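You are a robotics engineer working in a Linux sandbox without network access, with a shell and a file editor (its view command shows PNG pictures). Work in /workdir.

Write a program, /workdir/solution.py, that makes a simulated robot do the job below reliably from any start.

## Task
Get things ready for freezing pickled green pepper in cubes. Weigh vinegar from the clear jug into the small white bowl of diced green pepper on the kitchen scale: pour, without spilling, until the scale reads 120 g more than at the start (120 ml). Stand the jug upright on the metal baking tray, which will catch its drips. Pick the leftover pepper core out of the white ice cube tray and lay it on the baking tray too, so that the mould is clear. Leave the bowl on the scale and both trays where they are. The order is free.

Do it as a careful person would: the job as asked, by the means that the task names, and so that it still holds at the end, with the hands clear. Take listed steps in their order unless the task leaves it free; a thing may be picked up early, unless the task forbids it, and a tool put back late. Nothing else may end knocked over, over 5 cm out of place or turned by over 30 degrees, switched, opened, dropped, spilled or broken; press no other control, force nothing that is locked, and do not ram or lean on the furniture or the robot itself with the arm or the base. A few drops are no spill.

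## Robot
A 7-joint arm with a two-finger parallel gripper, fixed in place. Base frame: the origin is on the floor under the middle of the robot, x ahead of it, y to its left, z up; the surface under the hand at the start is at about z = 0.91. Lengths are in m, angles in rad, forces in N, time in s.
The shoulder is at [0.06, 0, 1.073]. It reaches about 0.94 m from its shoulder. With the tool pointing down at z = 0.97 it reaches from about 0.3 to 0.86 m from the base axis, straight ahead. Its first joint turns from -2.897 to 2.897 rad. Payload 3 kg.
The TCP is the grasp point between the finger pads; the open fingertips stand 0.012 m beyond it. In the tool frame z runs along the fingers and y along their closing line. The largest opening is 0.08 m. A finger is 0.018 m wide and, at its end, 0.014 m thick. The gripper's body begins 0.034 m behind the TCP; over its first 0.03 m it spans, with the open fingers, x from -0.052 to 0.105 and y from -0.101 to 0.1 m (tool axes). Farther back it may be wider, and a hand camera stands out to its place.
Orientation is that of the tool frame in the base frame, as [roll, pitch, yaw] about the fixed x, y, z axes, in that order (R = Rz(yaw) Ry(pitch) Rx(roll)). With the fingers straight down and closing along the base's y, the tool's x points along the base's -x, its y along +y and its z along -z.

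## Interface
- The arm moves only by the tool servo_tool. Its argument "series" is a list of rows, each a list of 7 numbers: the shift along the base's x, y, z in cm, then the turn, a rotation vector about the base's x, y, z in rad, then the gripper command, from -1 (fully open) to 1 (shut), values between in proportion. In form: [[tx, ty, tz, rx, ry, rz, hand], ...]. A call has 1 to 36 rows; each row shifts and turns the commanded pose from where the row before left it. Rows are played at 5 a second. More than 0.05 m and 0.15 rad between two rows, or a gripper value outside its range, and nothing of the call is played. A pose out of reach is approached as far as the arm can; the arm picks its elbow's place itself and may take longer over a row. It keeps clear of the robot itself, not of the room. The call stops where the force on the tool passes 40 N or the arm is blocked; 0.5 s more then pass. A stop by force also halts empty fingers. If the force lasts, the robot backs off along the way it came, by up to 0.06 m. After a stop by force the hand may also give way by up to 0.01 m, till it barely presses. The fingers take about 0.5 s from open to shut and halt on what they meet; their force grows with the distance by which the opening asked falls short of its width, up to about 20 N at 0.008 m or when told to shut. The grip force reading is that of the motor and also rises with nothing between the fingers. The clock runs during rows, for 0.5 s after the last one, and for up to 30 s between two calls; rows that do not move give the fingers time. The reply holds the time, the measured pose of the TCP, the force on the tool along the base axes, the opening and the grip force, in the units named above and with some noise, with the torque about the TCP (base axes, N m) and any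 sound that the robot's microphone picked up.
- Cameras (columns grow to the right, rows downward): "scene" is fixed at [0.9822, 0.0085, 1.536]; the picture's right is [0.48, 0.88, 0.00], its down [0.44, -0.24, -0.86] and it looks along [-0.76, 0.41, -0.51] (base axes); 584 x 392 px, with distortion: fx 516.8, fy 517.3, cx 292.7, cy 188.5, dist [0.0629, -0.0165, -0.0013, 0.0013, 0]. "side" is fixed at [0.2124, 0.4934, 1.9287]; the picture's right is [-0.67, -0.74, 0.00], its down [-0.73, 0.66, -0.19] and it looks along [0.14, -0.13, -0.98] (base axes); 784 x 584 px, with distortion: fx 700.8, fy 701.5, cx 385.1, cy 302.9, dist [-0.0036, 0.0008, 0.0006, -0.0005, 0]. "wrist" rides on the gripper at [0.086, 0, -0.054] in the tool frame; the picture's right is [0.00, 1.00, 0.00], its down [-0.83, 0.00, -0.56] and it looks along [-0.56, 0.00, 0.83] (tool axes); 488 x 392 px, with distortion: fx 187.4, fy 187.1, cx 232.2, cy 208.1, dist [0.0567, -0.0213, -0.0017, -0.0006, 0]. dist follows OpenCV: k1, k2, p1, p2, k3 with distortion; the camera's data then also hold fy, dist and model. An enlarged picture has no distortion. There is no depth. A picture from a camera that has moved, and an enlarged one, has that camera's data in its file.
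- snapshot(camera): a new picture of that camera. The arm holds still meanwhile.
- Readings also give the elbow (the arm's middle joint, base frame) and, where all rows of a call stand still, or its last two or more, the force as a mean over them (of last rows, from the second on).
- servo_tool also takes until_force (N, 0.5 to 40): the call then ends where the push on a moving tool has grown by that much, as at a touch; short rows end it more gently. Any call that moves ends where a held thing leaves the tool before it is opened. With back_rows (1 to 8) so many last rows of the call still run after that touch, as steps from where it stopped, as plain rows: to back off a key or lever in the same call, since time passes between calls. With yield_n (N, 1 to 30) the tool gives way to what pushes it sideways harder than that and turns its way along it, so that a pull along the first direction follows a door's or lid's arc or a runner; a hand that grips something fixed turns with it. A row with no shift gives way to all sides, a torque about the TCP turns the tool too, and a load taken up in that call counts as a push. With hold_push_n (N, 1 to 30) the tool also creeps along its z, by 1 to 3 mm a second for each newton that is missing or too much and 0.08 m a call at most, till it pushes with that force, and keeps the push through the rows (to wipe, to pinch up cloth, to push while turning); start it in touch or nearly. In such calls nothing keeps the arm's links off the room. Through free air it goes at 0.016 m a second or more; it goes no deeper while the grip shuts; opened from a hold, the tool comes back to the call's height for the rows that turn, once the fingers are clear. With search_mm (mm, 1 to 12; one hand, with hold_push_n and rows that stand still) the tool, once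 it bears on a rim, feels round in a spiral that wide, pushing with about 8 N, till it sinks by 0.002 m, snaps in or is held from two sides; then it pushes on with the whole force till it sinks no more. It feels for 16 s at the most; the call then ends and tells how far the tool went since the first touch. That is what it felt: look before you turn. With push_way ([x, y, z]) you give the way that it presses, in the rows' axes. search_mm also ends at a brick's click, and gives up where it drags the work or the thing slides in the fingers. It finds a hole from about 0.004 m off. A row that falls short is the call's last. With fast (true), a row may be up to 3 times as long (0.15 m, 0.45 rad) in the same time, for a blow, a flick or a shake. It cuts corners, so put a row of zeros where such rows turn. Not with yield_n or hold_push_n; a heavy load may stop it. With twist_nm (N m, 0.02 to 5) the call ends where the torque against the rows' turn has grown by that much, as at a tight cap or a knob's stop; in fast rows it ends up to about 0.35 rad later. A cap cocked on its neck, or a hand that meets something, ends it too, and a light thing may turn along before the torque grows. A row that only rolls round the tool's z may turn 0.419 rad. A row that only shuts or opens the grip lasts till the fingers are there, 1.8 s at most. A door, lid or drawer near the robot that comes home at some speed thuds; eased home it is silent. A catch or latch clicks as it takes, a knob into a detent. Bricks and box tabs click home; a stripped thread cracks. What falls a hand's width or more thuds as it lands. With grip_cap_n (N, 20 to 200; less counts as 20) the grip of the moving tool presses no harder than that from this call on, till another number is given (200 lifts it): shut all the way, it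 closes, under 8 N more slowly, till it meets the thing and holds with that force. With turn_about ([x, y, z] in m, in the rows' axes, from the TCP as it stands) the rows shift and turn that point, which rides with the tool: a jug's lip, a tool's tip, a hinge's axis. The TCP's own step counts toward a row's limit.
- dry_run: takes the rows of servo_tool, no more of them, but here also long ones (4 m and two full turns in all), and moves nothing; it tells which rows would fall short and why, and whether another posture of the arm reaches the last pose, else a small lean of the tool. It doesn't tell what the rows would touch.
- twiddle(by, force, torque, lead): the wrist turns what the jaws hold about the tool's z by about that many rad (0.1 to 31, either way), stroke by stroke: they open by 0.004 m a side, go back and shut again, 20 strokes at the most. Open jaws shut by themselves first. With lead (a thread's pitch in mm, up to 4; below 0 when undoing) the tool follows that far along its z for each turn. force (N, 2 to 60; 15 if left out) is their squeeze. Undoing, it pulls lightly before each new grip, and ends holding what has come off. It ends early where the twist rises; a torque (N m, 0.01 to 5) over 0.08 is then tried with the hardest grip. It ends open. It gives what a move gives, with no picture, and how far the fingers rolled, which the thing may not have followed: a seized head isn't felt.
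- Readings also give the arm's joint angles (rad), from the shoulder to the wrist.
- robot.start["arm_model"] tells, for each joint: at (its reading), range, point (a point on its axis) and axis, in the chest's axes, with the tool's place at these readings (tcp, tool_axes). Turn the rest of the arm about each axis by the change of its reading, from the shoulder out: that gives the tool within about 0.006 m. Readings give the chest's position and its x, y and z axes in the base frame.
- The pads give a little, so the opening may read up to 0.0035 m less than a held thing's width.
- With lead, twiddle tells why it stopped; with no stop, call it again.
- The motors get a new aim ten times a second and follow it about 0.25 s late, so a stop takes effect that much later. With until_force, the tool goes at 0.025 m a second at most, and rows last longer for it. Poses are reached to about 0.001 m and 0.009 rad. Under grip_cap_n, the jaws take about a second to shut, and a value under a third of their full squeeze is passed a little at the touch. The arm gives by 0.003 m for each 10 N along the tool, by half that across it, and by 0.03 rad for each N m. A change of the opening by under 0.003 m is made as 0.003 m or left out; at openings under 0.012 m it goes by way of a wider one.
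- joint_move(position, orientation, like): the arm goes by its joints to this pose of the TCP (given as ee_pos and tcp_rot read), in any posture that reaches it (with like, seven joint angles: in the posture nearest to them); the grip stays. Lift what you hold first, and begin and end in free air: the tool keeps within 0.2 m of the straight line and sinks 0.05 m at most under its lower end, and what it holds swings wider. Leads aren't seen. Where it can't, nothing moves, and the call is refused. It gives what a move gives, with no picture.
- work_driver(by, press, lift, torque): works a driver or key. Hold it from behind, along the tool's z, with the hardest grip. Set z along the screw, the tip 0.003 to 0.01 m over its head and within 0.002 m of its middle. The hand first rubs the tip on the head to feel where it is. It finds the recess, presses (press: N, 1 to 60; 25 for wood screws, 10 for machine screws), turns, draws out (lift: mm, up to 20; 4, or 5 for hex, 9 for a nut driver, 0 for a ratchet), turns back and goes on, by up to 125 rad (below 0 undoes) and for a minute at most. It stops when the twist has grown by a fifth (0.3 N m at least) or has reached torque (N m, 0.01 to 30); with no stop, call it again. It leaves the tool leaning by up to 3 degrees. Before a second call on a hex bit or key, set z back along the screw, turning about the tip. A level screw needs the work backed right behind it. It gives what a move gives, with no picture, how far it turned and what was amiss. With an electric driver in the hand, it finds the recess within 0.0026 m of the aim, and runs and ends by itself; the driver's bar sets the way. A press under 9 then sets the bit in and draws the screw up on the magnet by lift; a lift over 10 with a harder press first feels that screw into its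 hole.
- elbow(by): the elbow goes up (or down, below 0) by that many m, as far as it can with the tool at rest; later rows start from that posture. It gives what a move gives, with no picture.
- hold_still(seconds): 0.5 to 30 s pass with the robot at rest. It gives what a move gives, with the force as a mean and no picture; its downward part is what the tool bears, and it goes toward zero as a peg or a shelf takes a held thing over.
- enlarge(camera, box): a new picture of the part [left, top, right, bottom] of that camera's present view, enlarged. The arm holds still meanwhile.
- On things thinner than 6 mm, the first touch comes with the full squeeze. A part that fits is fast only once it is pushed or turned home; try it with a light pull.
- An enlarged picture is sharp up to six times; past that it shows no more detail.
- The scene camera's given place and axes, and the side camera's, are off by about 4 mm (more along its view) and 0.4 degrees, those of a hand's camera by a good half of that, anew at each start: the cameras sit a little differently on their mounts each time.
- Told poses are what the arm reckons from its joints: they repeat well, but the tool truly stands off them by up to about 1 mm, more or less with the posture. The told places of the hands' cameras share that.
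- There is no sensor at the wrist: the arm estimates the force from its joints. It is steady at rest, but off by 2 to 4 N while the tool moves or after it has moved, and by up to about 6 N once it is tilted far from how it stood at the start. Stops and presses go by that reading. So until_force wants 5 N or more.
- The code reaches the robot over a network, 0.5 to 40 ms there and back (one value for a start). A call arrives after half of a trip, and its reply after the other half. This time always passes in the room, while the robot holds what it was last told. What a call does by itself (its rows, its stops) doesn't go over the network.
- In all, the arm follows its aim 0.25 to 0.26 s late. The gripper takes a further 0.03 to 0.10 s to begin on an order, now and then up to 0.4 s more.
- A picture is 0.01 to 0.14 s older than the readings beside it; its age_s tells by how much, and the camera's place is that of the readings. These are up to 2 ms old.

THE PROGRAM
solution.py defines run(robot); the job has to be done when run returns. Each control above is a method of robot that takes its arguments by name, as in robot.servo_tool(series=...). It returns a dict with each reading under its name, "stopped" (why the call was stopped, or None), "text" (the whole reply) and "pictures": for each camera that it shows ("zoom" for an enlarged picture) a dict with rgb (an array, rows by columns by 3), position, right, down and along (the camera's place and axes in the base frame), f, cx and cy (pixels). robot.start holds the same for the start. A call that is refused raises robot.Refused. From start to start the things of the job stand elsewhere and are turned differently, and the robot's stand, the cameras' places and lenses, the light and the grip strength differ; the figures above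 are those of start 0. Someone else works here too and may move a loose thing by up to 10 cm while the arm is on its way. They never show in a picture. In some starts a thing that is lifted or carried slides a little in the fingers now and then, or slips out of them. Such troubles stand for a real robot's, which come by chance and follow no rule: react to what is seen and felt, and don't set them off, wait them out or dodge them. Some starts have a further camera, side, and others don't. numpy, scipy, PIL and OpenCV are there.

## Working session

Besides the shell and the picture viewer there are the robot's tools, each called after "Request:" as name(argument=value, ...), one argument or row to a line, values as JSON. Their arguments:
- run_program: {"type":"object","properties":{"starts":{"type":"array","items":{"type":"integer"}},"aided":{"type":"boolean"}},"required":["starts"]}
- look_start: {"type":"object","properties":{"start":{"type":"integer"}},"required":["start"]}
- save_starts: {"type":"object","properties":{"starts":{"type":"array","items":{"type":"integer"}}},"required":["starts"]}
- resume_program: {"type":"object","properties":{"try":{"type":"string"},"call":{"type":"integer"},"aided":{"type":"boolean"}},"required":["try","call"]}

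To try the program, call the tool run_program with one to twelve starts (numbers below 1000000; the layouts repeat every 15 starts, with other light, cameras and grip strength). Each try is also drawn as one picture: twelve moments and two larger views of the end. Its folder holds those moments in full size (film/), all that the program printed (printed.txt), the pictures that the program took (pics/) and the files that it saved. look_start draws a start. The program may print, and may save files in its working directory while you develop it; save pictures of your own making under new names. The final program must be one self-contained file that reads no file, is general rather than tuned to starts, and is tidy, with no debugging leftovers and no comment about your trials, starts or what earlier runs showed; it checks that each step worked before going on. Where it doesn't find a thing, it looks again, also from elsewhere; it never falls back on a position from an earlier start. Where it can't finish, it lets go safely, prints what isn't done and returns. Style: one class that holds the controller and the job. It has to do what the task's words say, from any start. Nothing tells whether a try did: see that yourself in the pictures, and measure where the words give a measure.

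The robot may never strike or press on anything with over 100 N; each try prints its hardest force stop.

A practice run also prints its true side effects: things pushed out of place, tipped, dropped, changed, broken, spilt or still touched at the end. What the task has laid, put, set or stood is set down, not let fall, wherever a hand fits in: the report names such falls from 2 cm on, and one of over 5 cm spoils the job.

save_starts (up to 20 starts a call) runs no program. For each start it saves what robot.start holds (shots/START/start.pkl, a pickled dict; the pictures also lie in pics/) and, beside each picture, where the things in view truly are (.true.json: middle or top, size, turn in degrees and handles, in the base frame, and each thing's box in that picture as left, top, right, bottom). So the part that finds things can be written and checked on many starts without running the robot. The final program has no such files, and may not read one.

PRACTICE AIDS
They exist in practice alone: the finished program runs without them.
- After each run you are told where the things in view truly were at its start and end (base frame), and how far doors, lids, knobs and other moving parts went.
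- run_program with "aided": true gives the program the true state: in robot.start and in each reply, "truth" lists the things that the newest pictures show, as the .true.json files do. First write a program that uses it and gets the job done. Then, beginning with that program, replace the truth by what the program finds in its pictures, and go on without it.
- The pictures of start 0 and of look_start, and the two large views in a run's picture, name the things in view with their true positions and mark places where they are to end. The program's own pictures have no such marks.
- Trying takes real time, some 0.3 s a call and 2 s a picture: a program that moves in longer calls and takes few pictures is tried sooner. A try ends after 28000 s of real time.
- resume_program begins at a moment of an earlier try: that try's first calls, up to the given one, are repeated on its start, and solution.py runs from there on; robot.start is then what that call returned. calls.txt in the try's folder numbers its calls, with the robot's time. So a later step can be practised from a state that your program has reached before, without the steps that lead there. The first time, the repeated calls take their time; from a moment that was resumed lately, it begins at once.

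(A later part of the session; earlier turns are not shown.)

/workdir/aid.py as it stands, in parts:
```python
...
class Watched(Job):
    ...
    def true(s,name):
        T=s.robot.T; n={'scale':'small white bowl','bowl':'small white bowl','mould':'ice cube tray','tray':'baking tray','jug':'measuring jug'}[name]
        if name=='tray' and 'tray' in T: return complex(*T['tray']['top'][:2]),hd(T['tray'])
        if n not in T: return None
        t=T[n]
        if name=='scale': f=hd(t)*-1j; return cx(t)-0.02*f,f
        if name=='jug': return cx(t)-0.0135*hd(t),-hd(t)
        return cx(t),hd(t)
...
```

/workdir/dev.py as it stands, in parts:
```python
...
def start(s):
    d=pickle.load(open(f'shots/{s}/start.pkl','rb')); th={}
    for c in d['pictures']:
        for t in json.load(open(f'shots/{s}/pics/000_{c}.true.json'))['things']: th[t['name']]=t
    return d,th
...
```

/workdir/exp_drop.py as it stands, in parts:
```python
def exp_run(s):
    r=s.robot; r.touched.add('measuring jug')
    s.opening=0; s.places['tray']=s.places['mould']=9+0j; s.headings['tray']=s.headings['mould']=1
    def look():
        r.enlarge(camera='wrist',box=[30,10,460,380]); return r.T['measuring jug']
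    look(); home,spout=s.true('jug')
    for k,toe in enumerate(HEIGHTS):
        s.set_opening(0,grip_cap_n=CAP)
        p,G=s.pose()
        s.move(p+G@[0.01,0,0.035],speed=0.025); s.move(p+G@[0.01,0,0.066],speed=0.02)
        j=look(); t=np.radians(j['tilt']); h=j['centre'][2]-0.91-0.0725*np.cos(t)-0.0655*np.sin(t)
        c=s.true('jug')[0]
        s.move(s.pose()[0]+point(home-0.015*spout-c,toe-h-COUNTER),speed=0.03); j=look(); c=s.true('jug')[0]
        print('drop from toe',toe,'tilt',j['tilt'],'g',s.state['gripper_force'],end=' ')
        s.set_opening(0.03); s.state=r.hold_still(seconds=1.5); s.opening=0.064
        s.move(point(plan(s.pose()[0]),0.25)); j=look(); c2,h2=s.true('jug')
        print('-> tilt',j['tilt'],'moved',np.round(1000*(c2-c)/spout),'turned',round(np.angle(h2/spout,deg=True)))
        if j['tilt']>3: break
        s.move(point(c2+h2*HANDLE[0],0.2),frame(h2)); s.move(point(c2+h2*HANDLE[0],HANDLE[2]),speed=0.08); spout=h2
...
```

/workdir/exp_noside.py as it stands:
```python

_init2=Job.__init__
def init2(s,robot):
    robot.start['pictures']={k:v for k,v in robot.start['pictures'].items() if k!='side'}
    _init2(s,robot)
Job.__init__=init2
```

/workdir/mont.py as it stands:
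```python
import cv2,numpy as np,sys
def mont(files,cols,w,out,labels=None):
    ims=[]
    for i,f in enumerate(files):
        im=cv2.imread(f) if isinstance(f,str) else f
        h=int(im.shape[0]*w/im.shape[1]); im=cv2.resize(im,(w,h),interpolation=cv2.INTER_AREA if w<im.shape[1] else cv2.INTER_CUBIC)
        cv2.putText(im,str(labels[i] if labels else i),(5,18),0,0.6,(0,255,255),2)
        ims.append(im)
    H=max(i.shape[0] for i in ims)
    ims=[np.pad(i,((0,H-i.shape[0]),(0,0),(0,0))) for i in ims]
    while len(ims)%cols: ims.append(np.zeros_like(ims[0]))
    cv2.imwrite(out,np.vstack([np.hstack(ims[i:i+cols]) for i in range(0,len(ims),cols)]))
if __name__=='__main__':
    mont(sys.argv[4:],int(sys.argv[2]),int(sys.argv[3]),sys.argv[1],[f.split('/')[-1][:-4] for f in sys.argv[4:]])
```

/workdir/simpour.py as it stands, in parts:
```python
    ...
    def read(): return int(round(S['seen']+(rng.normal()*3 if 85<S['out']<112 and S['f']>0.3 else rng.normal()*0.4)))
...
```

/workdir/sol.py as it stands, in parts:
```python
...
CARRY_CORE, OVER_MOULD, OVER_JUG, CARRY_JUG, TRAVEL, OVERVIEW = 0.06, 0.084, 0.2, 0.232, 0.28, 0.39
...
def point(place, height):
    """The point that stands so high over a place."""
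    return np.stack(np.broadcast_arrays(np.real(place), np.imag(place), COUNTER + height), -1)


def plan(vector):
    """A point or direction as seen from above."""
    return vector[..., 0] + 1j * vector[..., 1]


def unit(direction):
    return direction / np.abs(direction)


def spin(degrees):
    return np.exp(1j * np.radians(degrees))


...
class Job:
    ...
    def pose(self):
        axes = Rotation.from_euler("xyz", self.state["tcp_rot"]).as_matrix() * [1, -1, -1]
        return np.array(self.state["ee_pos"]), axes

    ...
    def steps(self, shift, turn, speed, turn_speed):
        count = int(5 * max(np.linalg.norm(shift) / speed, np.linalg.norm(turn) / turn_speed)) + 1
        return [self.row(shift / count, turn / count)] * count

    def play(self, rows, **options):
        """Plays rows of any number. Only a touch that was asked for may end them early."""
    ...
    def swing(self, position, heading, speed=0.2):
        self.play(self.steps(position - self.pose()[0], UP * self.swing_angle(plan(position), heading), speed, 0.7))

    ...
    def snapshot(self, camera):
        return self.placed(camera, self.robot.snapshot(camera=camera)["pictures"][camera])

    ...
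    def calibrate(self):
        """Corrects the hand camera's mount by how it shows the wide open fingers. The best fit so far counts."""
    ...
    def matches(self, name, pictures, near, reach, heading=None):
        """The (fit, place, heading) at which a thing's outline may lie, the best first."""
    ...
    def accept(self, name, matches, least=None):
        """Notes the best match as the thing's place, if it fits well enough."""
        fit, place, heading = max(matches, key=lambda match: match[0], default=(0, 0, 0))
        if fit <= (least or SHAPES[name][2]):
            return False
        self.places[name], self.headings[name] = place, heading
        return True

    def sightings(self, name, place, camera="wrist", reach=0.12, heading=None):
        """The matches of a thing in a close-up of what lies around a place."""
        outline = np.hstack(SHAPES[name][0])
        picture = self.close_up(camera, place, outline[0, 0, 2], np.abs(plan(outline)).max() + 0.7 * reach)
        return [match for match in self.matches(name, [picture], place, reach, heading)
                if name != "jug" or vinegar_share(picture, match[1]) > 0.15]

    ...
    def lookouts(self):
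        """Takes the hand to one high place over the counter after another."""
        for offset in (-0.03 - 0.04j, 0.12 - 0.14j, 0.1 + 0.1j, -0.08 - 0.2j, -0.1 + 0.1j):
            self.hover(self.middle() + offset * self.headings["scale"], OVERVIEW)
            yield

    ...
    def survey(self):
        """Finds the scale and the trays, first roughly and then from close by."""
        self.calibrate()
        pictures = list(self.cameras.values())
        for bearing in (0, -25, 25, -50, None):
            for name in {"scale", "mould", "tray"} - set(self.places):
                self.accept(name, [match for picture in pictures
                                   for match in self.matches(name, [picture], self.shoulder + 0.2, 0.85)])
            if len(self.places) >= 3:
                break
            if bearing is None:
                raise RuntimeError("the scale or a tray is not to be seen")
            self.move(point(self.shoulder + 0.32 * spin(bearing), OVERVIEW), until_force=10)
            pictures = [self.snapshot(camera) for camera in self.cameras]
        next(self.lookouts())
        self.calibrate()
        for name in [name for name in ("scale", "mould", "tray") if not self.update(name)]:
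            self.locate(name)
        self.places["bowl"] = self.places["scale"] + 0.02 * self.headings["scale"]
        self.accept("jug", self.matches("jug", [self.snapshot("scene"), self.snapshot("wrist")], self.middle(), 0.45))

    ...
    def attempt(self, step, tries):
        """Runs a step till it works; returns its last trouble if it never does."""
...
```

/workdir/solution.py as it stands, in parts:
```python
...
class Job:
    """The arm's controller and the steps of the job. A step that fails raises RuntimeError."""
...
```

```bash
cd /workdir; (cat sol.py aid.py; echo "HEIGHTS=[0.04]; CAP=200"; sed "s/^        print('drop from toe'/        print('Nothing drop from toe'/; s/^        if j\['tilt'\]>3: break/        break/" exp_drop.py) > solution.py; python3 -c "import ast;ast.parse(open('solution.py').read())"
```

```text
(no output)
```

Request:
resume_program(
  try="049_start43",
  call=52,
  aided=true,
)

```text
start 43: the program ran to its end; ended at 72 s after 14 calls; force stops 0; side effects: something was spilt; picture: runs/057_start43/film.png
truly, at the start (base frame, m): measuring jug middle [0.596, 0.296, 0.982], turned -148.0 degrees; small white bowl middle [0.472, 0.557, 0.961], turned 135.0 degrees; tray top [0.395, 0.182, 0.914], turned 135.0 degrees; red pepper core middle [0.198, 0.394, 0.958], turned -140.0 degrees
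truly, at the end (base frame, m): measuring jug middle [0.579, 0.277, 0.982], turned -152.0 degrees; small white bowl middle [0.472, 0.557, 0.961], turned 135.0 degrees; tray top [0.395, 0.182, 0.914], turned 135.0 degrees; red pepper core middle [0.33, 0.243, 0.931], turned -145.0 degrees; dish soap flip lid middle [0.783, 0.359, 1.129], turned to -0.0 degrees (shut 0.0, open 150.0); baking tray middle [0.395, 0.182, 0.919], turned 135.0 degrees; kitchen scale tare button middle [0.436, 0.443, 0.929], slid to -0.0 (shut 0.0, open 0.002); dish soap middle [0.783, 0.359, 1.016], turned -45.0 degrees; green pepper chunk middle [0.47, 0.526, 0.935], turned -94.0 degrees; green pepper chunk middle [0.497, 0.54, 0.935], turned -37.0 degrees; green pepper chunk middle [0.444, 0.544, 0.935], turned -149.0 degrees; kitchen scale middle [0.458, 0.543, 0.919], turned -45.0 degrees; green pepper chunk middle [0.499, 0.572, 0.935], turned 23.0 degrees; green pepper chunk middle [0.447, 0.573, 0.935], turned 152.0 degrees; ice cube tray middle [0.218, 0.388, 0.926], turned -135.0 degrees
truly, parts that move: kitchen scale tare button slides from 0 (shut) to 2 (open) mm: -0 at the start, -0 to -0 on the way, -0 at the end; top sink unit drawer slides from 0 (shut) to 475 (open) mm: 0 at the start, 0 to 0 on the way, 0 at the end; second sink unit drawer slides from 0 (shut) to 475 (open) mm: 0 at the start, 0 to 0 on the way, 0 at the end; dish soap flip lid turns from 0 (shut) to 150 (open) degrees: -0 at the start, -0 to -0 on the way, -0 at the end; tap spout turns from 0 (shut) to 60 (open) degrees: 0 at the start, 0 to 0 on the way, 0 at the end
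Nothing drop from toe 0.04 tilt 1 g 39.3 -> tilt 0 moved (-8-8j) turned -4
```

Request:
resume_program(
  try="049_start45",
  call=54,
  aided=true,
)

```text
start 45: the program ran to its end; ended at 76 s after 14 calls; force stops 0; side effects: none; picture: runs/058_start45/film.png
truly, at the start (base frame, m): measuring jug middle [0.576, 0.4, 0.982], turned -140.0 degrees; small white bowl middle [0.422, 0.653, 0.961], turned 135.0 degrees; tray top [0.315, 0.27, 0.914], turned 39.0 degrees; red pepper core middle [0.148, 0.489, 0.958], turned -140.0 degrees; baking tray middle [0.315, 0.27, 0.919], turned 39.0 degrees; ice cube tray middle [0.168, 0.483, 0.926], turned -135.0 degrees; kitchen scale tare button middle [0.386, 0.539, 0.929], slid to -0.0 (shut 0.0, open 0.002)
truly, at the end (base frame, m): measuring jug middle [0.563, 0.377, 0.982], turned -133.0 degrees; small white bowl middle [0.422, 0.653, 0.961], turned 135.0 degrees; tray top [0.315, 0.27, 0.914], turned 39.0 degrees; red pepper core middle [0.383, 0.32, 0.931], turned -140.0 degrees; dish soap flip lid middle [0.733, 0.454, 1.129], turned to -0.0 degrees (shut 0.0, open 150.0); dish soap middle [0.733, 0.455, 1.016], turned -45.0 degrees; kitchen scale tare button middle [0.386, 0.539, 0.929], slid to -0.0 (shut 0.0, open 0.002); baking tray middle [0.315, 0.27, 0.919], turned 39.0 degrees; green pepper chunk middle [0.42, 0.622, 0.935], turned -94.0 degrees; green pepper chunk middle [0.447, 0.636, 0.935], turned -37.0 degrees; green pepper chunk middle [0.394, 0.64, 0.935], turned -149.0 degrees; kitchen scale middle [0.408, 0.639, 0.919], turned -45.0 degrees; green pepper chunk middle [0.449, 0.668, 0.935], turned 23.0 degrees; green pepper chunk middle [0.397, 0.669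, 0.935], turned 152.0 degrees; plug middle [0.857, 0.305, 0.926], turned -45.0 degrees; ice cube tray middle [0.168, 0.483, 0.926], turned -135.0 degrees
truly, parts that move: kitchen scale tare button slides from 0 (shut) to 2 (open) mm: -0 at the start, -0 to -0 on the way, -0 at the end; dish soap flip lid turns from 0 (shut) to 150 (open) degrees: -0 at the start, -0 to -0 on the way, -0 at the end; freezer door turns from 0 (shut) to 112 (open) degrees: 0 at the start, 0 to 0 on the way, 0 at the end
Nothing drop from toe 0.04 tilt 6 g 31.5 -> tilt 0 moved (-10-7j) turned 7
```

Request:
resume_program(
  try="049_start46",
  call=53,
  aided=true,
)

```text
start 46: the program ran to its end; ended at 69 s after 14 calls; force stops 0; side effects: jug tipped; spilled 290 ml or g; something was spilt; picture: runs/059_start46/film.png
truly, at the start (base frame, m): measuring jug middle [0.552, 0.332, 0.982], turned -42.0 degrees; small white bowl middle [0.421, 0.577, 0.961], turned 135.0 degrees; tray top [0.356, 0.222, 0.914], turned -32.0 degrees; red pepper core middle [0.147, 0.414, 0.958], turned -140.0 degrees; baking tray middle [0.356, 0.222, 0.919], turned -32.0 degrees; kitchen scale tare button middle [0.385, 0.463, 0.929], slid to -0.0 (shut 0.0, open 0.002); dish soap flip lid middle [0.732, 0.379, 1.129], turned to -0.0 degrees (shut 0.0, open 150.0); green pepper chunk middle [0.42, 0.546, 0.935], turned -94.0 degrees; ice cube tray middle [0.167, 0.407, 0.926], turned -135.0 degrees; green pepper chunk middle [0.393, 0.564, 0.935], turned -149.0 degrees; green pepper chunk middle [0.447, 0.56, 0.935], turned -37.0 degrees; kitchen scale middle [0.407, 0.563, 0.919], turned -45.0 degrees
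truly, at the end (base frame, m): measuring jug middle [0.643, 0.34, 0.963], turned -27.0 degrees; small white bowl middle [0.421, 0.577, 0.961], turned 135.0 degrees; tray top [0.356, 0.222, 0.914], turned -32.0 degrees; red pepper core middle [0.28, 0.267, 0.931], turned -143.0 degrees; dish soap middle [0.772, 0.409, 1.015], turned -51.0 degrees; dish soap flip lid middle [0.811, 0.438, 1.116], turned to -0.0 degrees (shut 0.0, open 150.0); baking tray middle [0.356, 0.222, 0.919], turned -32.0 degrees; plug middle [0.857, 0.305, 0.926], turned -45.0 degrees; kitchen scale tare button middle [0.385, 0.463, 0.929], slid to -0.0 (shut 0.0, open 0.002); tap spout middle [0.941, 0.12, 1.182], turned to 0.0 degrees (shut 0.0, open 60.0); green pepper chunk middle [0.447, 0.56, 0.935], turned -37.0 degrees; green pepper chunk middle [0.42, 0.546, 0.935], turned -94.0 degrees; green pepper chunk middle [0.449, 0.592, 0.935], turned 23.0 degrees; kitchen scale middle [0.407, 0.563, 0.919], turned -45.0 degrees; green pepper chunk middle [0.393, 0.564, 0.935], turned -149.0 degrees; green pepper chunk middle [0.396, 0.593, 0.935], turned 152.0 degrees
truly, parts that move: kitchen scale tare button slides from 0 (shut) to 2 (open) mm: -0 at the start, -0 to -0 on the way, -0 at the end; dish soap flip lid turns from 0 (shut) to 150 (open) degrees: -0 at the start, -0 to -0 on the way, -0 at the end; tap spout turns from 0 (shut) to 60 (open) degrees: 0 at the start, 0 to 0 on the way, 0 at the end
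Nothing drop from toe 0.04 tilt 14 g 30.0   MOVED dish soap flip lid 8 [0.732, 0.379, 1.129] [0.739, 0.386, 1.13]
  MOVED dish soap 8 [0.733, 0.379, 1.016] [0.736, 0.383, 1.017]
  MOVED dish soap 9 [0.736, 0.383, 1.017] [0.772, 0.409, 1.015]
  MOVED dish soap flip lid 9 [0.739, 0.386, 1.13] [0.811, 0.438, 1.116]
```

```bash
cd /workdir
python3 - <<'E'
s=open('sol.py').read()
old=s[s.index("        for bearing in (0, -25, 25, -50, None):"):s.index("        next(self.lookouts())\n        self.calibrate()")]
new='''        for reach, turn in ((0.38, 0), (0.44, 35), (0.38, -35), (0.44, 0), (None, None)):
            for name in {"scale", "mould", "tray"} - set(self.places):
                self.accept(name, [match for picture in pictures
                                   for match in self.matches(name, [picture], self.shoulder + 0.2, 0.85)])
            if len(self.places) >= 3:
                break
            if reach is None:
                raise RuntimeError("the scale or a tray is not to be seen")
            # The air is free toward the things that have been found, so the hand looks out from there.
            lead = self.places.get("tray") or next(iter(self.places.values()), plan(self.pose()[0]))
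            outward = unit(lead - self.shoulder)
            self.swing(point(self.shoulder + reach * outward, OVERVIEW), -outward * spin(turn), speed=0.1)
            pictures = [self.snapshot(camera) for camera in self.cameras]
'''
s=s.replace(old,new); open('sol.py','w').write(s)
E
cat sol.py aid.py exp_noside.py > solution.py
cat >> solution.py <<'E'
def only_survey(s):
    print('Nothing', s.attempt(s.survey,3), s.robot.clock, {n:int(1000*abs(s.places[n]-s.true(n)[0])) for n in ('scale','mould','tray')})
Watched.run=only_survey
E
```

```text
(no output)
```

Request:
run_program(
  starts=[31,38,51,52],
  aided=true,
)

```text
start 31: the program ran to its end; ended at 12 s after 11 calls; force stops 0; side effects: none; picture: runs/060_start31/film.png
truly, at the start (base frame, m): measuring jug middle [0.552, 0.332, 0.982], turned -43.0 degrees; small white bowl middle [0.421, 0.577, 0.961], turned 135.0 degrees; tray top [0.356, 0.222, 0.914], turned -32.0 degrees; red pepper core middle [0.147, 0.414, 0.958], turned -140.0 degrees; dish soap flip lid middle [0.732, 0.379, 1.129], turned to -0.0 degrees (shut 0.0, open 150.0); baking tray middle [0.356, 0.222, 0.919], turned -32.0 degrees; dish soap middle [0.733, 0.379, 1.016], turned -45.0 degrees; kitchen scale tare button middle [0.385, 0.463, 0.929], slid to -0.0 (shut 0.0, open 0.002)
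truly, at the end (base frame, m): measuring jug middle [0.552, 0.332, 0.982], turned -43.0 degrees; small white bowl middle [0.421, 0.577, 0.961], turned 135.0 degrees; tray top [0.356, 0.222, 0.914], turned -32.0 degrees; red pepper core middle [0.147, 0.414, 0.958], turned -140.0 degrees; baking tray middle [0.356, 0.222, 0.919], turned -32.0 degrees; kitchen scale tare button middle [0.385, 0.463, 0.929], slid to -0.0 (shut 0.0, open 0.002); ice cube tray middle [0.167, 0.407, 0.926], turned -135.0 degrees; dish soap flip lid middle [0.732, 0.379, 1.129], turned to -0.0 degrees (shut 0.0, open 150.0); green pepper chunk middle [0.42, 0.546, 0.935], turned -94.0 degrees
truly, parts that move: dish soap flip lid turns from 0 (shut) to 150 (open) degrees: -0 at the start, -0 to -0 on the way, -0 at the end; kitchen scale tare button slides from 0 (shut) to 2 (open) mm: -0 at the start, -0 to -0 on the way, -0 at the end
Nothing None 9.8 {'scale': 0, 'mould': 0, 'tray': 0}

start 38: the program ran to its end; ended at 14 s after 12 calls; force stops 0; side effects: none; picture: runs/060_start38/film.png
truly, at the start (base frame, m): measuring jug middle [0.553, 0.351, 0.982], turned 148.0 degrees; small white bowl middle [0.477, 0.562, 0.961], turned 135.0 degrees; tray top [0.4, 0.187, 0.914], turned 135.0 degrees; red pepper core middle [0.203, 0.399, 0.958], turned -140.0 degrees; baking tray middle [0.4, 0.187, 0.919], turned 135.0 degrees; dish soap flip lid middle [0.788, 0.364, 1.129], turned to -0.0 degrees (shut 0.0, open 150.0); kitchen scale tare button middle [0.441, 0.448, 0.929], slid to -0.0 (shut 0.0, open 0.002); dish soap middle [0.788, 0.364, 1.016], turned -45.0 degrees
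truly, at the end (base frame, m): measuring jug middle [0.553, 0.351, 0.982], turned 148.0 degrees; small white bowl middle [0.477, 0.562, 0.961], turned 135.0 degrees; tray top [0.4, 0.187, 0.914], turned 135.0 degrees; red pepper core middle [0.203, 0.399, 0.958], turned -140.0 degrees; baking tray middle [0.4, 0.187, 0.919], turned 135.0 degrees; kitchen scale tare button middle [0.441, 0.448, 0.929], slid to -0.0 (shut 0.0, open 0.002); ice cube tray middle [0.223, 0.392, 0.926], turned -135.0 degrees
truly, parts that move: dish soap flip lid turns from 0 (shut) to 150 (open) degrees: -0 at the start, -0 to -0 on the way, -0 at the end; kitchen scale tare button slides from 0 (shut) to 2 (open) mm: -0 at the start, -0 to -0 on the way, -0 at the end; top sink unit drawer slides from 0 (shut) to 475 (open) mm: 0 at the start, 0 to 0 on the way, 0 at the end
Nothing None 12.1 {'scale': 2, 'mould': 1, 'tray': 1}

start 51: the program ran to its end; ended at 14 s after 11 calls; force stops 0; side effects: none; picture: runs/060_start51/film.png
truly, at the start (base frame, m): measuring jug middle [0.556, 0.308, 0.982], turned 138.0 degrees; small white bowl middle [0.374, 0.6, 0.961], turned 135.0 degrees; tray top [0.328, 0.195, 0.914], turned 133.0 degrees; red pepper core middle [0.1, 0.437, 0.958], turned -140.0 degrees; dish soap flip lid middle [0.685, 0.402, 1.129], turned to -0.0 degrees (shut 0.0, open 150.0); tap spout middle [0.905, 0.156, 1.182], turned to 0.0 degrees (shut 0.0, open 60.0); baking tray middle [0.328, 0.195, 0.919], turned 133.0 degrees
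truly, at the end (base frame, m): measuring jug middle [0.556, 0.308, 0.982], turned 138.0 degrees; small white bowl middle [0.374, 0.6, 0.961], turned 135.0 degrees; tray top [0.328, 0.195, 0.914], turned 133.0 degrees; red pepper core middle [0.1, 0.437, 0.958], turned -140.0 degrees; baking tray middle [0.328, 0.195, 0.919], turned 133.0 degrees; kitchen scale tare button middle [0.338, 0.486, 0.929], slid to -0.0 (shut 0.0, open 0.002); ice cube tray middle [0.12, 0.43, 0.926], turned -135.0 degrees; dish soap flip lid middle [0.685, 0.402, 1.129], turned to -0.0 degrees (shut 0.0, open 150.0); green pepper chunk middle [0.372, 0.569, 0.935], turned -94.0 degrees
truly, parts that move: dish soap flip lid turns from 0 (shut) to 150 (open) degrees: -0 at the start, -0 to -0 on the way, -0 at the end; tap spout turns from 0 (shut) to 60 (open) degrees: 0 at the start, 0 to 0 on the way, 0 at the end; kitchen scale tare button slides from 0 (shut) to 2 (open) mm: -0 at the start, -0 to -0 on the way, -0 at the end
Nothing None 12.0 {'scale': 1, 'mould': 1, 'tray': 0}

start 52: the program ran to its end; ended at 15 s after 11 calls; force stops 0; side effects: none; picture: runs/060_start52/film.png
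truly, at the start (base frame, m): measuring jug middle [0.547, 0.401, 0.982], turned 86.0 degrees; small white bowl middle [0.429, 0.646, 0.961], turned 135.0 degrees; tray top [0.351, 0.272, 0.914], turned 135.0 degrees; red pepper core middle [0.155, 0.483, 0.958], turned -140.0 degrees; ice cube tray middle [0.174, 0.477, 0.926], turned -135.0 degrees; kitchen scale tare button middle [0.392, 0.532, 0.929], slid to -0.0 (shut 0.0, open 0.002); freezer door middle [-0.233, 0.655, 1.265], turned to 0.0 degrees (shut 0.0, open 112.0); green pepper chunk middle [0.4, 0.633, 0.935], turned -149.0 degrees; baking tray middle [0.351, 0.272, 0.919], turned 135.0 degrees; green pepper chunk middle [0.427, 0.615, 0.935], turned -94.0 degrees; green pepper chunk middle [0.403, 0.663, 0.935], turned 152.0 degrees
truly, at the end (base frame, m): measuring jug middle [0.547, 0.401, 0.982], turned 86.0 degrees; small white bowl middle [0.429, 0.646, 0.961], turned 135.0 degrees; tray top [0.351, 0.272, 0.914], turned 135.0 degrees; red pepper core middle [0.155, 0.483, 0.958], turned -140.0 degrees; baking tray middle [0.351, 0.272, 0.919], turned 135.0 degrees; kitchen scale tare button middle [0.392, 0.532, 0.929], slid to -0.0 (shut 0.0, open 0.002); ice cube tray middle [0.174, 0.477, 0.926], turned -135.0 degrees
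truly, parts that move: kitchen scale tare button slides from 0 (shut) to 2 (open) mm: -0 at the start, -0 to -0 on the way, -0 at the end; freezer door turns from 0 (shut) to 112 (open) degrees: 0 at the start, 0 to 0 on the way, 0 at the end
Nothing None 12.2 {'scale': 2, 'mould': 3, 'tray': 2}
```

```bash
cd /workdir; cat >> solution.py <<'E'
_acc=Job.accept
def acc(s,name,matches,least=None):
    if s.robot.n<2 or s.robot.clock<0.01: return False
    return _acc(s,name,matches,least)
Watched.accept=acc
E
python3 - <<'E'
from dev import *
for s in range(15):
    d,th=start(s); print(s, th['small white bowl']['yaw']-90, np.round(d['ee_pos'],2), np.round(d['tcp_rot'][2],2), end=' | ')
E
```

```text
0 45.0 [0.43 0.06 1.29] 3.14 | 1 45.0 [0.25 0.46 1.26] -3.14 | 2 45.0 [0.38 0.41 1.27] 3.14 | 3 45.0 [0.19 0.46 1.28] -3.14 | 4 45.0 [0.21 0.38 1.24] 3.14 | 5 45.0 [0.46 0.03 1.23] -3.14 | 6 45.0 [0.23 0.32 1.23] -3.14 | 7 45.0 [0.44 0.21 1.28] -3.14 | 8 45.0 [0.09 0.37 1.3 ] 3.14 | 9 -45.0 [ 0.39 -0.23  1.28] 3.14 | 10 0.0 [ 0.47 -0.06  1.3 ] 3.14 | 11 0.0 [0.46 0.13 1.26] -3.14 | 12 45.0 [0.48 0.22 1.29] 3.14 | 13 45.0 [0.09 0.38 1.25] -3.14 | 14 90.0 [0.02 0.48 1.33] 3.14 | 
```

Request:
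run_program(
  starts=[15,3,4,10,14,9],
  aided=true,
)

```text
start 15: the program ran to its end; ended at 22 s after 14 calls; force stops 0; side effects: none; picture: runs/061_start15/film.png
truly, at the start (base frame, m): measuring jug middle [0.576, 0.4, 0.982], turned -140.0 degrees; small white bowl middle [0.422, 0.653, 0.961], turned 135.0 degrees; tray top [0.315, 0.27, 0.914], turned 39.0 degrees; red pepper core middle [0.148, 0.489, 0.958], turned -140.0 degrees; ice cube tray middle [0.168, 0.483, 0.926], turned -135.0 degrees; freezer door middle [-0.233, 0.655, 1.265], turned to 0.0 degrees (shut 0.0, open 112.0)
truly, at the end (base frame, m): measuring jug middle [0.576, 0.4, 0.982], turned -140.0 degrees; small white bowl middle [0.422, 0.653, 0.961], turned 135.0 degrees; tray top [0.315, 0.27, 0.914], turned 39.0 degrees; red pepper core middle [0.148, 0.489, 0.958], turned -140.0 degrees; baking tray middle [0.315, 0.27, 0.919], turned 39.0 degrees; kitchen scale tare button middle [0.386, 0.539, 0.929], slid to -0.0 (shut 0.0, open 0.002); ice cube tray middle [0.168, 0.483, 0.926], turned -135.0 degrees
truly, parts that move: freezer door turns from 0 (shut) to 112 (open) degrees: 0 at the start, 0 to 0 on the way, 0 at the end; kitchen scale tare button slides from 0 (shut) to 2 (open) mm: -0 at the start, -0 to -0 on the way, -0 at the end; top sink unit drawer slides from 0 (shut) to 475 (open) mm: 0 at the start, 0 to 0 on the way, 0 at the end
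  ALARM 2 ["out of reach, approached as far as the arm can: row 2 (row 2: the arm would meet the robot's body; short by 0.005 m and 0.14 rad)"]
[2 7s] TROUBLE RuntimeError('the arm fell short') play ['f', 'survey', 'swing', 'play', 'play']
Nothing None 19.6 {'scale': 2, 'mould': 1, 'tray': 1}

start 3: the program ran to its end; ended at 22 s after 12 calls; force stops 0; side effects: none; picture: runs/061_start3/film.png
truly, at the start (base frame, m): measuring jug middle [0.575, 0.439, 0.982], turned 137.0 degrees; small white bowl middle [0.421, 0.654, 0.961], turned 135.0 degrees; tray top [0.315, 0.318, 0.914], turned 53.0 degrees; red pepper core middle [0.147, 0.491, 0.958], turned -140.0 degrees; ice cube tray middle [0.166, 0.484, 0.926], turned -135.0 degrees; kitchen scale tare button middle [0.385, 0.54, 0.929], slid to -0.0 (shut 0.0, open 0.002); baking tray middle [0.315, 0.318, 0.919], turned 53.0 degrees; green pepper chunk middle [0.392, 0.641, 0.935], turned -149.0 degrees; green pepper chunk middle [0.419, 0.623, 0.935], turned -94.0 degrees; green pepper chunk middle [0.395, 0.67, 0.935], turned 152.0 degrees
truly, at the end (base frame, m): measuring jug middle [0.575, 0.439, 0.982], turned 137.0 degrees; small white bowl middle [0.421, 0.654, 0.961], turned 135.0 degrees; tray top [0.315, 0.318, 0.914], turned 53.0 degrees; red pepper core middle [0.147, 0.491, 0.958], turned -140.0 degrees; baking tray middle [0.315, 0.318, 0.919], turned 53.0 degrees; kitchen scale tare button middle [0.385, 0.54, 0.929], slid to -0.0 (shut 0.0, open 0.002); ice cube tray middle [0.166, 0.484, 0.926], turned -135.0 degrees; green pepper chunk middle [0.419, 0.623, 0.935], turned -94.0 degrees
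truly, parts that move: kitchen scale tare button slides from 0 (shut) to 2 (open) mm: -0 at the start, -0 to -0 on the way, -0 at the end; top sink unit drawer slides from 0 (shut) to 475 (open) mm: 0 at the start, 0 to 0 on the way, 0 at the end
Nothing None 19.0 {'scale': 1, 'mould': 2, 'tray': 2}

start 4: the program ran to its end; ended at 21 s after 12 calls; force stops 0; side effects: none; picture: runs/061_start4/film.png
truly, at the start (base frame, m): measuring jug middle [0.606, 0.324, 0.982], turned -81.0 degrees; small white bowl middle [0.429, 0.584, 0.961], turned 135.0 degrees; tray top [0.363, 0.153, 0.914], turned -44.0 degrees; red pepper core middle [0.154, 0.421, 0.958], turned -140.0 degrees; ice cube tray middle [0.174, 0.414, 0.926], turned -135.0 degrees; kitchen scale tare button middle [0.392, 0.47, 0.929], slid to -0.0 (shut 0.0, open 0.002); green pepper chunk middle [0.4, 0.571, 0.935], turned -149.0 degrees; green pepper chunk middle [0.427, 0.553, 0.935], turned -94.0 degrees; kitchen scale middle [0.414, 0.57, 0.919], turned -45.0 degrees; green pepper chunk middle [0.403, 0.6, 0.935], turned 152.0 degrees; baking tray middle [0.363, 0.153, 0.919], turned -44.0 degrees; green pepper chunk middle [0.454, 0.567, 0.935], turned -37.0 degrees; green pepper chunk middle [0.456, 0.599, 0.935], turned 23.0 degrees
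truly, at the end (base frame, m): measuring jug middle [0.606, 0.324, 0.982], turned -81.0 degrees; small white bowl middle [0.429, 0.584, 0.961], turned 135.0 degrees; tray top [0.363, 0.153, 0.914], turned -44.0 degrees; red pepper core middle [0.154, 0.421, 0.958], turned -140.0 degrees; baking tray middle [0.363, 0.153, 0.919], turned -44.0 degrees; kitchen scale tare button middle [0.392, 0.47, 0.929], slid to -0.0 (shut 0.0, open 0.002); ice cube tray middle [0.174, 0.414, 0.926], turned -135.0 degrees; dish soap flip lid middle [0.739, 0.386, 1.129], turned to -0.0 degrees (shut 0.0, open 150.0)
truly, parts that move: kitchen scale tare button slides from 0 (shut) to 2 (open) mm: -0 at the start, -0 to -0 on the way, -0 at the end; dish soap flip lid turns from 0 (shut) to 150 (open) degrees: -0 at the start, -0 to -0 on the way, -0 at the end
Nothing None 18.1 {'scale': 1, 'mould': 3, 'tray': 3}

start 10: the program ran to its end; ended at 18 s after 11 calls; force stops 0; side effects: none; picture: runs/061_start10/film.png
truly, at the start (base frame, m): measuring jug middle [0.688, -0.112, 0.982], turned 5.0 degrees; small white bowl middle [0.732, 0.11, 0.961], turned 90.0 degrees; tray top [0.398, -0.179, 0.914], turned -10.0 degrees; red pepper core middle [0.423, 0.188, 0.958], turned 175.0 degrees; baking tray middle [0.398, -0.179, 0.919], turned -10.0 degrees; kitchen scale tare button middle [0.626, 0.055, 0.929], slid to -0.0 (shut 0.0, open 0.002); dish soap flip lid middle [0.812, -0.25, 1.129], turned to -0.0 degrees (shut 0.0, open 150.0); ice cube tray middle [0.432, 0.17, 0.926], turned -180.0 degrees
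truly, at the end (base frame, m): measuring jug middle [0.688, -0.112, 0.982], turned 5.0 degrees; small white bowl middle [0.732, 0.11, 0.961], turned 90.0 degrees; tray top [0.398, -0.179, 0.914], turned -10.0 degrees; red pepper core middle [0.423, 0.188, 0.958], turned 175.0 degrees; baking tray middle [0.398, -0.179, 0.919], turned -10.0 degrees; kitchen scale tare button middle [0.626, 0.055, 0.929], slid to -0.0 (shut 0.0, open 0.002); dish soap flip lid middle [0.812, -0.25, 1.129], turned to -0.0 degrees (shut 0.0, open 150.0); ice cube tray middle [0.432, 0.17, 0.926], turned -180.0 degrees
truly, parts that move: kitchen scale tare button slides from 0 (shut) to 2 (open) mm: -0 at the start, -0 to -0 on the way, -0 at the end; dish soap flip lid turns from 0 (shut) to 150 (open) degrees: -0 at the start, -0 to -0 on the way, -0 at the end
Nothing None 15.0 {'scale': 7, 'mould': 5, 'tray': 3}

start 14: the program ran to its end; ended at 21 s after 11 calls; force stops 0; side effects: none; picture: runs/061_start14/film.png
truly, at the start (base frame, m): measuring jug middle [0.278, 0.71, 0.982], turned 80.0 degrees; small white bowl middle [0.09, 0.778, 0.961], turned 180.0 degrees; tray top [0.3, 0.458, 0.914], turned 180.0 degrees; red pepper core middle [0.012, 0.469, 0.958], turned -95.0 degrees; ice cube tray middle [0.03, 0.478, 0.926], turned -90.0 degrees
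truly, at the end (base frame, m): measuring jug middle [0.278, 0.71, 0.982], turned 80.0 degrees; small white bowl middle [0.09, 0.778, 0.961], turned 180.0 degrees; tray top [0.3, 0.458, 0.914], turned 180.0 degrees; red pepper core middle [0.012, 0.469, 0.958], turned -95.0 degrees; baking tray middle [0.3, 0.458, 0.919], turned 180.0 degrees; kitchen scale tare button middle [0.145, 0.672, 0.929], slid to -0.0 (shut 0.0, open 0.002); ice cube tray middle [0.03, 0.478, 0.926], turned -90.0 degrees
truly, parts that move: kitchen scale tare button slides from 0 (shut) to 2 (open) mm: -0 at the start, -0 to -0 on the way, -0 at the end
Nothing None 18.0 {'scale': 3, 'mould': 4, 'tray': 2}

start 9: the program ran to its end; ended at 20 s after 12 calls; force stops 0; side effects: none; picture: runs/061_start9/film.png
truly, at the start (base frame, m): measuring jug middle [0.317, -0.564, 0.982], turned 47.0 degrees; small white bowl middle [0.601, -0.403, 0.961], turned 45.0 degrees; tray top [0.164, -0.301, 0.914], turned 60.0 degrees; red pepper core middle [0.438, -0.129, 0.958], turned 130.0 degrees; ice cube tray middle [0.431, -0.149, 0.926], turned 135.0 degrees; kitchen scale tare button middle [0.487, -0.367, 0.929], slid to -0.0 (shut 0.0, open 0.002); green pepper chunk middle [0.588, -0.375, 0.935], turned 121.0 degrees; green pepper chunk middle [0.57, -0.401, 0.935], turned 176.0 degrees; baking tray middle [0.164, -0.301, 0.919], turned 60.0 degrees; kitchen scale middle [0.587, -0.389, 0.919], turned -135.0 degrees; green pepper chunk middle [0.617, -0.378, 0.935], turned 62.0 degrees; green pepper chunk middle [0.584, -0.428, 0.935], turned -127.0 degrees
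truly, at the end (base frame, m): measuring jug middle [0.317, -0.564, 0.982], turned 47.0 degrees; small white bowl middle [0.601, -0.403, 0.961], turned 45.0 degrees; tray top [0.164, -0.301, 0.914], turned 60.0 degrees; red pepper core middle [0.438, -0.129, 0.958], turned 130.0 degrees; baking tray middle [0.164, -0.301, 0.919], turned 60.0 degrees; kitchen scale tare button middle [0.487, -0.367, 0.929], slid to -0.0 (shut 0.0, open 0.002); ice cube tray middle [0.431, -0.149, 0.926], turned 135.0 degrees; dish soap flip lid middle [0.403, -0.714, 1.129], turned to -0.0 degrees (shut 0.0, open 150.0)
truly, parts that move: kitchen scale tare button slides from 0 (shut) to 2 (open) mm: -0 at the start, -0 to -0 on the way, -0 at the end; dish soap flip lid turns from 0 (shut) to 150 (open) degrees: -0 at the start, -0 to -0 on the way, -0 at the end
Nothing None 17.2 {'scale': 3, 'mould': 1, 'tray': 1}
```

```bash
cd /workdir; awk 'length>120{print FILENAME":"FNR": "length": "$0}' sol.py; python3 -m pyflakes sol.py 2>&1 | head; python3 - <<'E'
import re,ast
s=open('/workdir/sol.py').read()
t=ast.parse(s)
names=[n.name for n in ast.walk(t) if isinstance(n,ast.FunctionDef)]+[x.id for n in t.body if isinstance(n,ast.Assign) for x in ast.walk(n.targets[0]) if isinstance(x,ast.Name)]
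print([n for n in names if len(re.findall(r'\b'+n+r'\b',s))<2])
E
```

```text
sol.py:756: 121:         if not self.accept("jug", self.sightings("jug", self.places["jug"], "wrist", 0.012, self.headings["jug"]), 0.22):
sol.py:923: 122:         self.play(self.steps(self.aim[0] - start, Rotation.from_matrix(self.aim[1] @ start_axes.T).as_rotvec(), 0.1, 0.4))
python3.13: No module named pyflakes
['__init__']
```

```bash
cd /workdir; python3 - <<'E'
s=open('sol.py').read()
s=s.replace('''        if not self.accept("jug", self.sightings("jug", self.places["jug"], "wrist", 0.012, self.headings["jug"]), 0.22):
''','''        found = self.sightings("jug", self.places["jug"], "wrist", 0.012, self.headings["jug"])
        if not self.accept("jug", found, 0.22):
''')
s=s.replace('''        self.play(self.steps(self.aim[0] - start, Rotation.from_matrix(self.aim[1] @ start_axes.T).as_rotvec(), 0.1, 0.4))
''','''        turn = Rotation.from_matrix(self.aim[1] @ start_axes.T).as_rotvec()
        self.play(self.steps(self.aim[0] - start, turn, 0.1, 0.4))
''')
open('sol.py','w').write(s)
E
awk 'length>120' sol.py; cp sol.py solution.py; cp sol.py old/sol_v2.py; python3 -c "import solution"
```

```text
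(no output)
```

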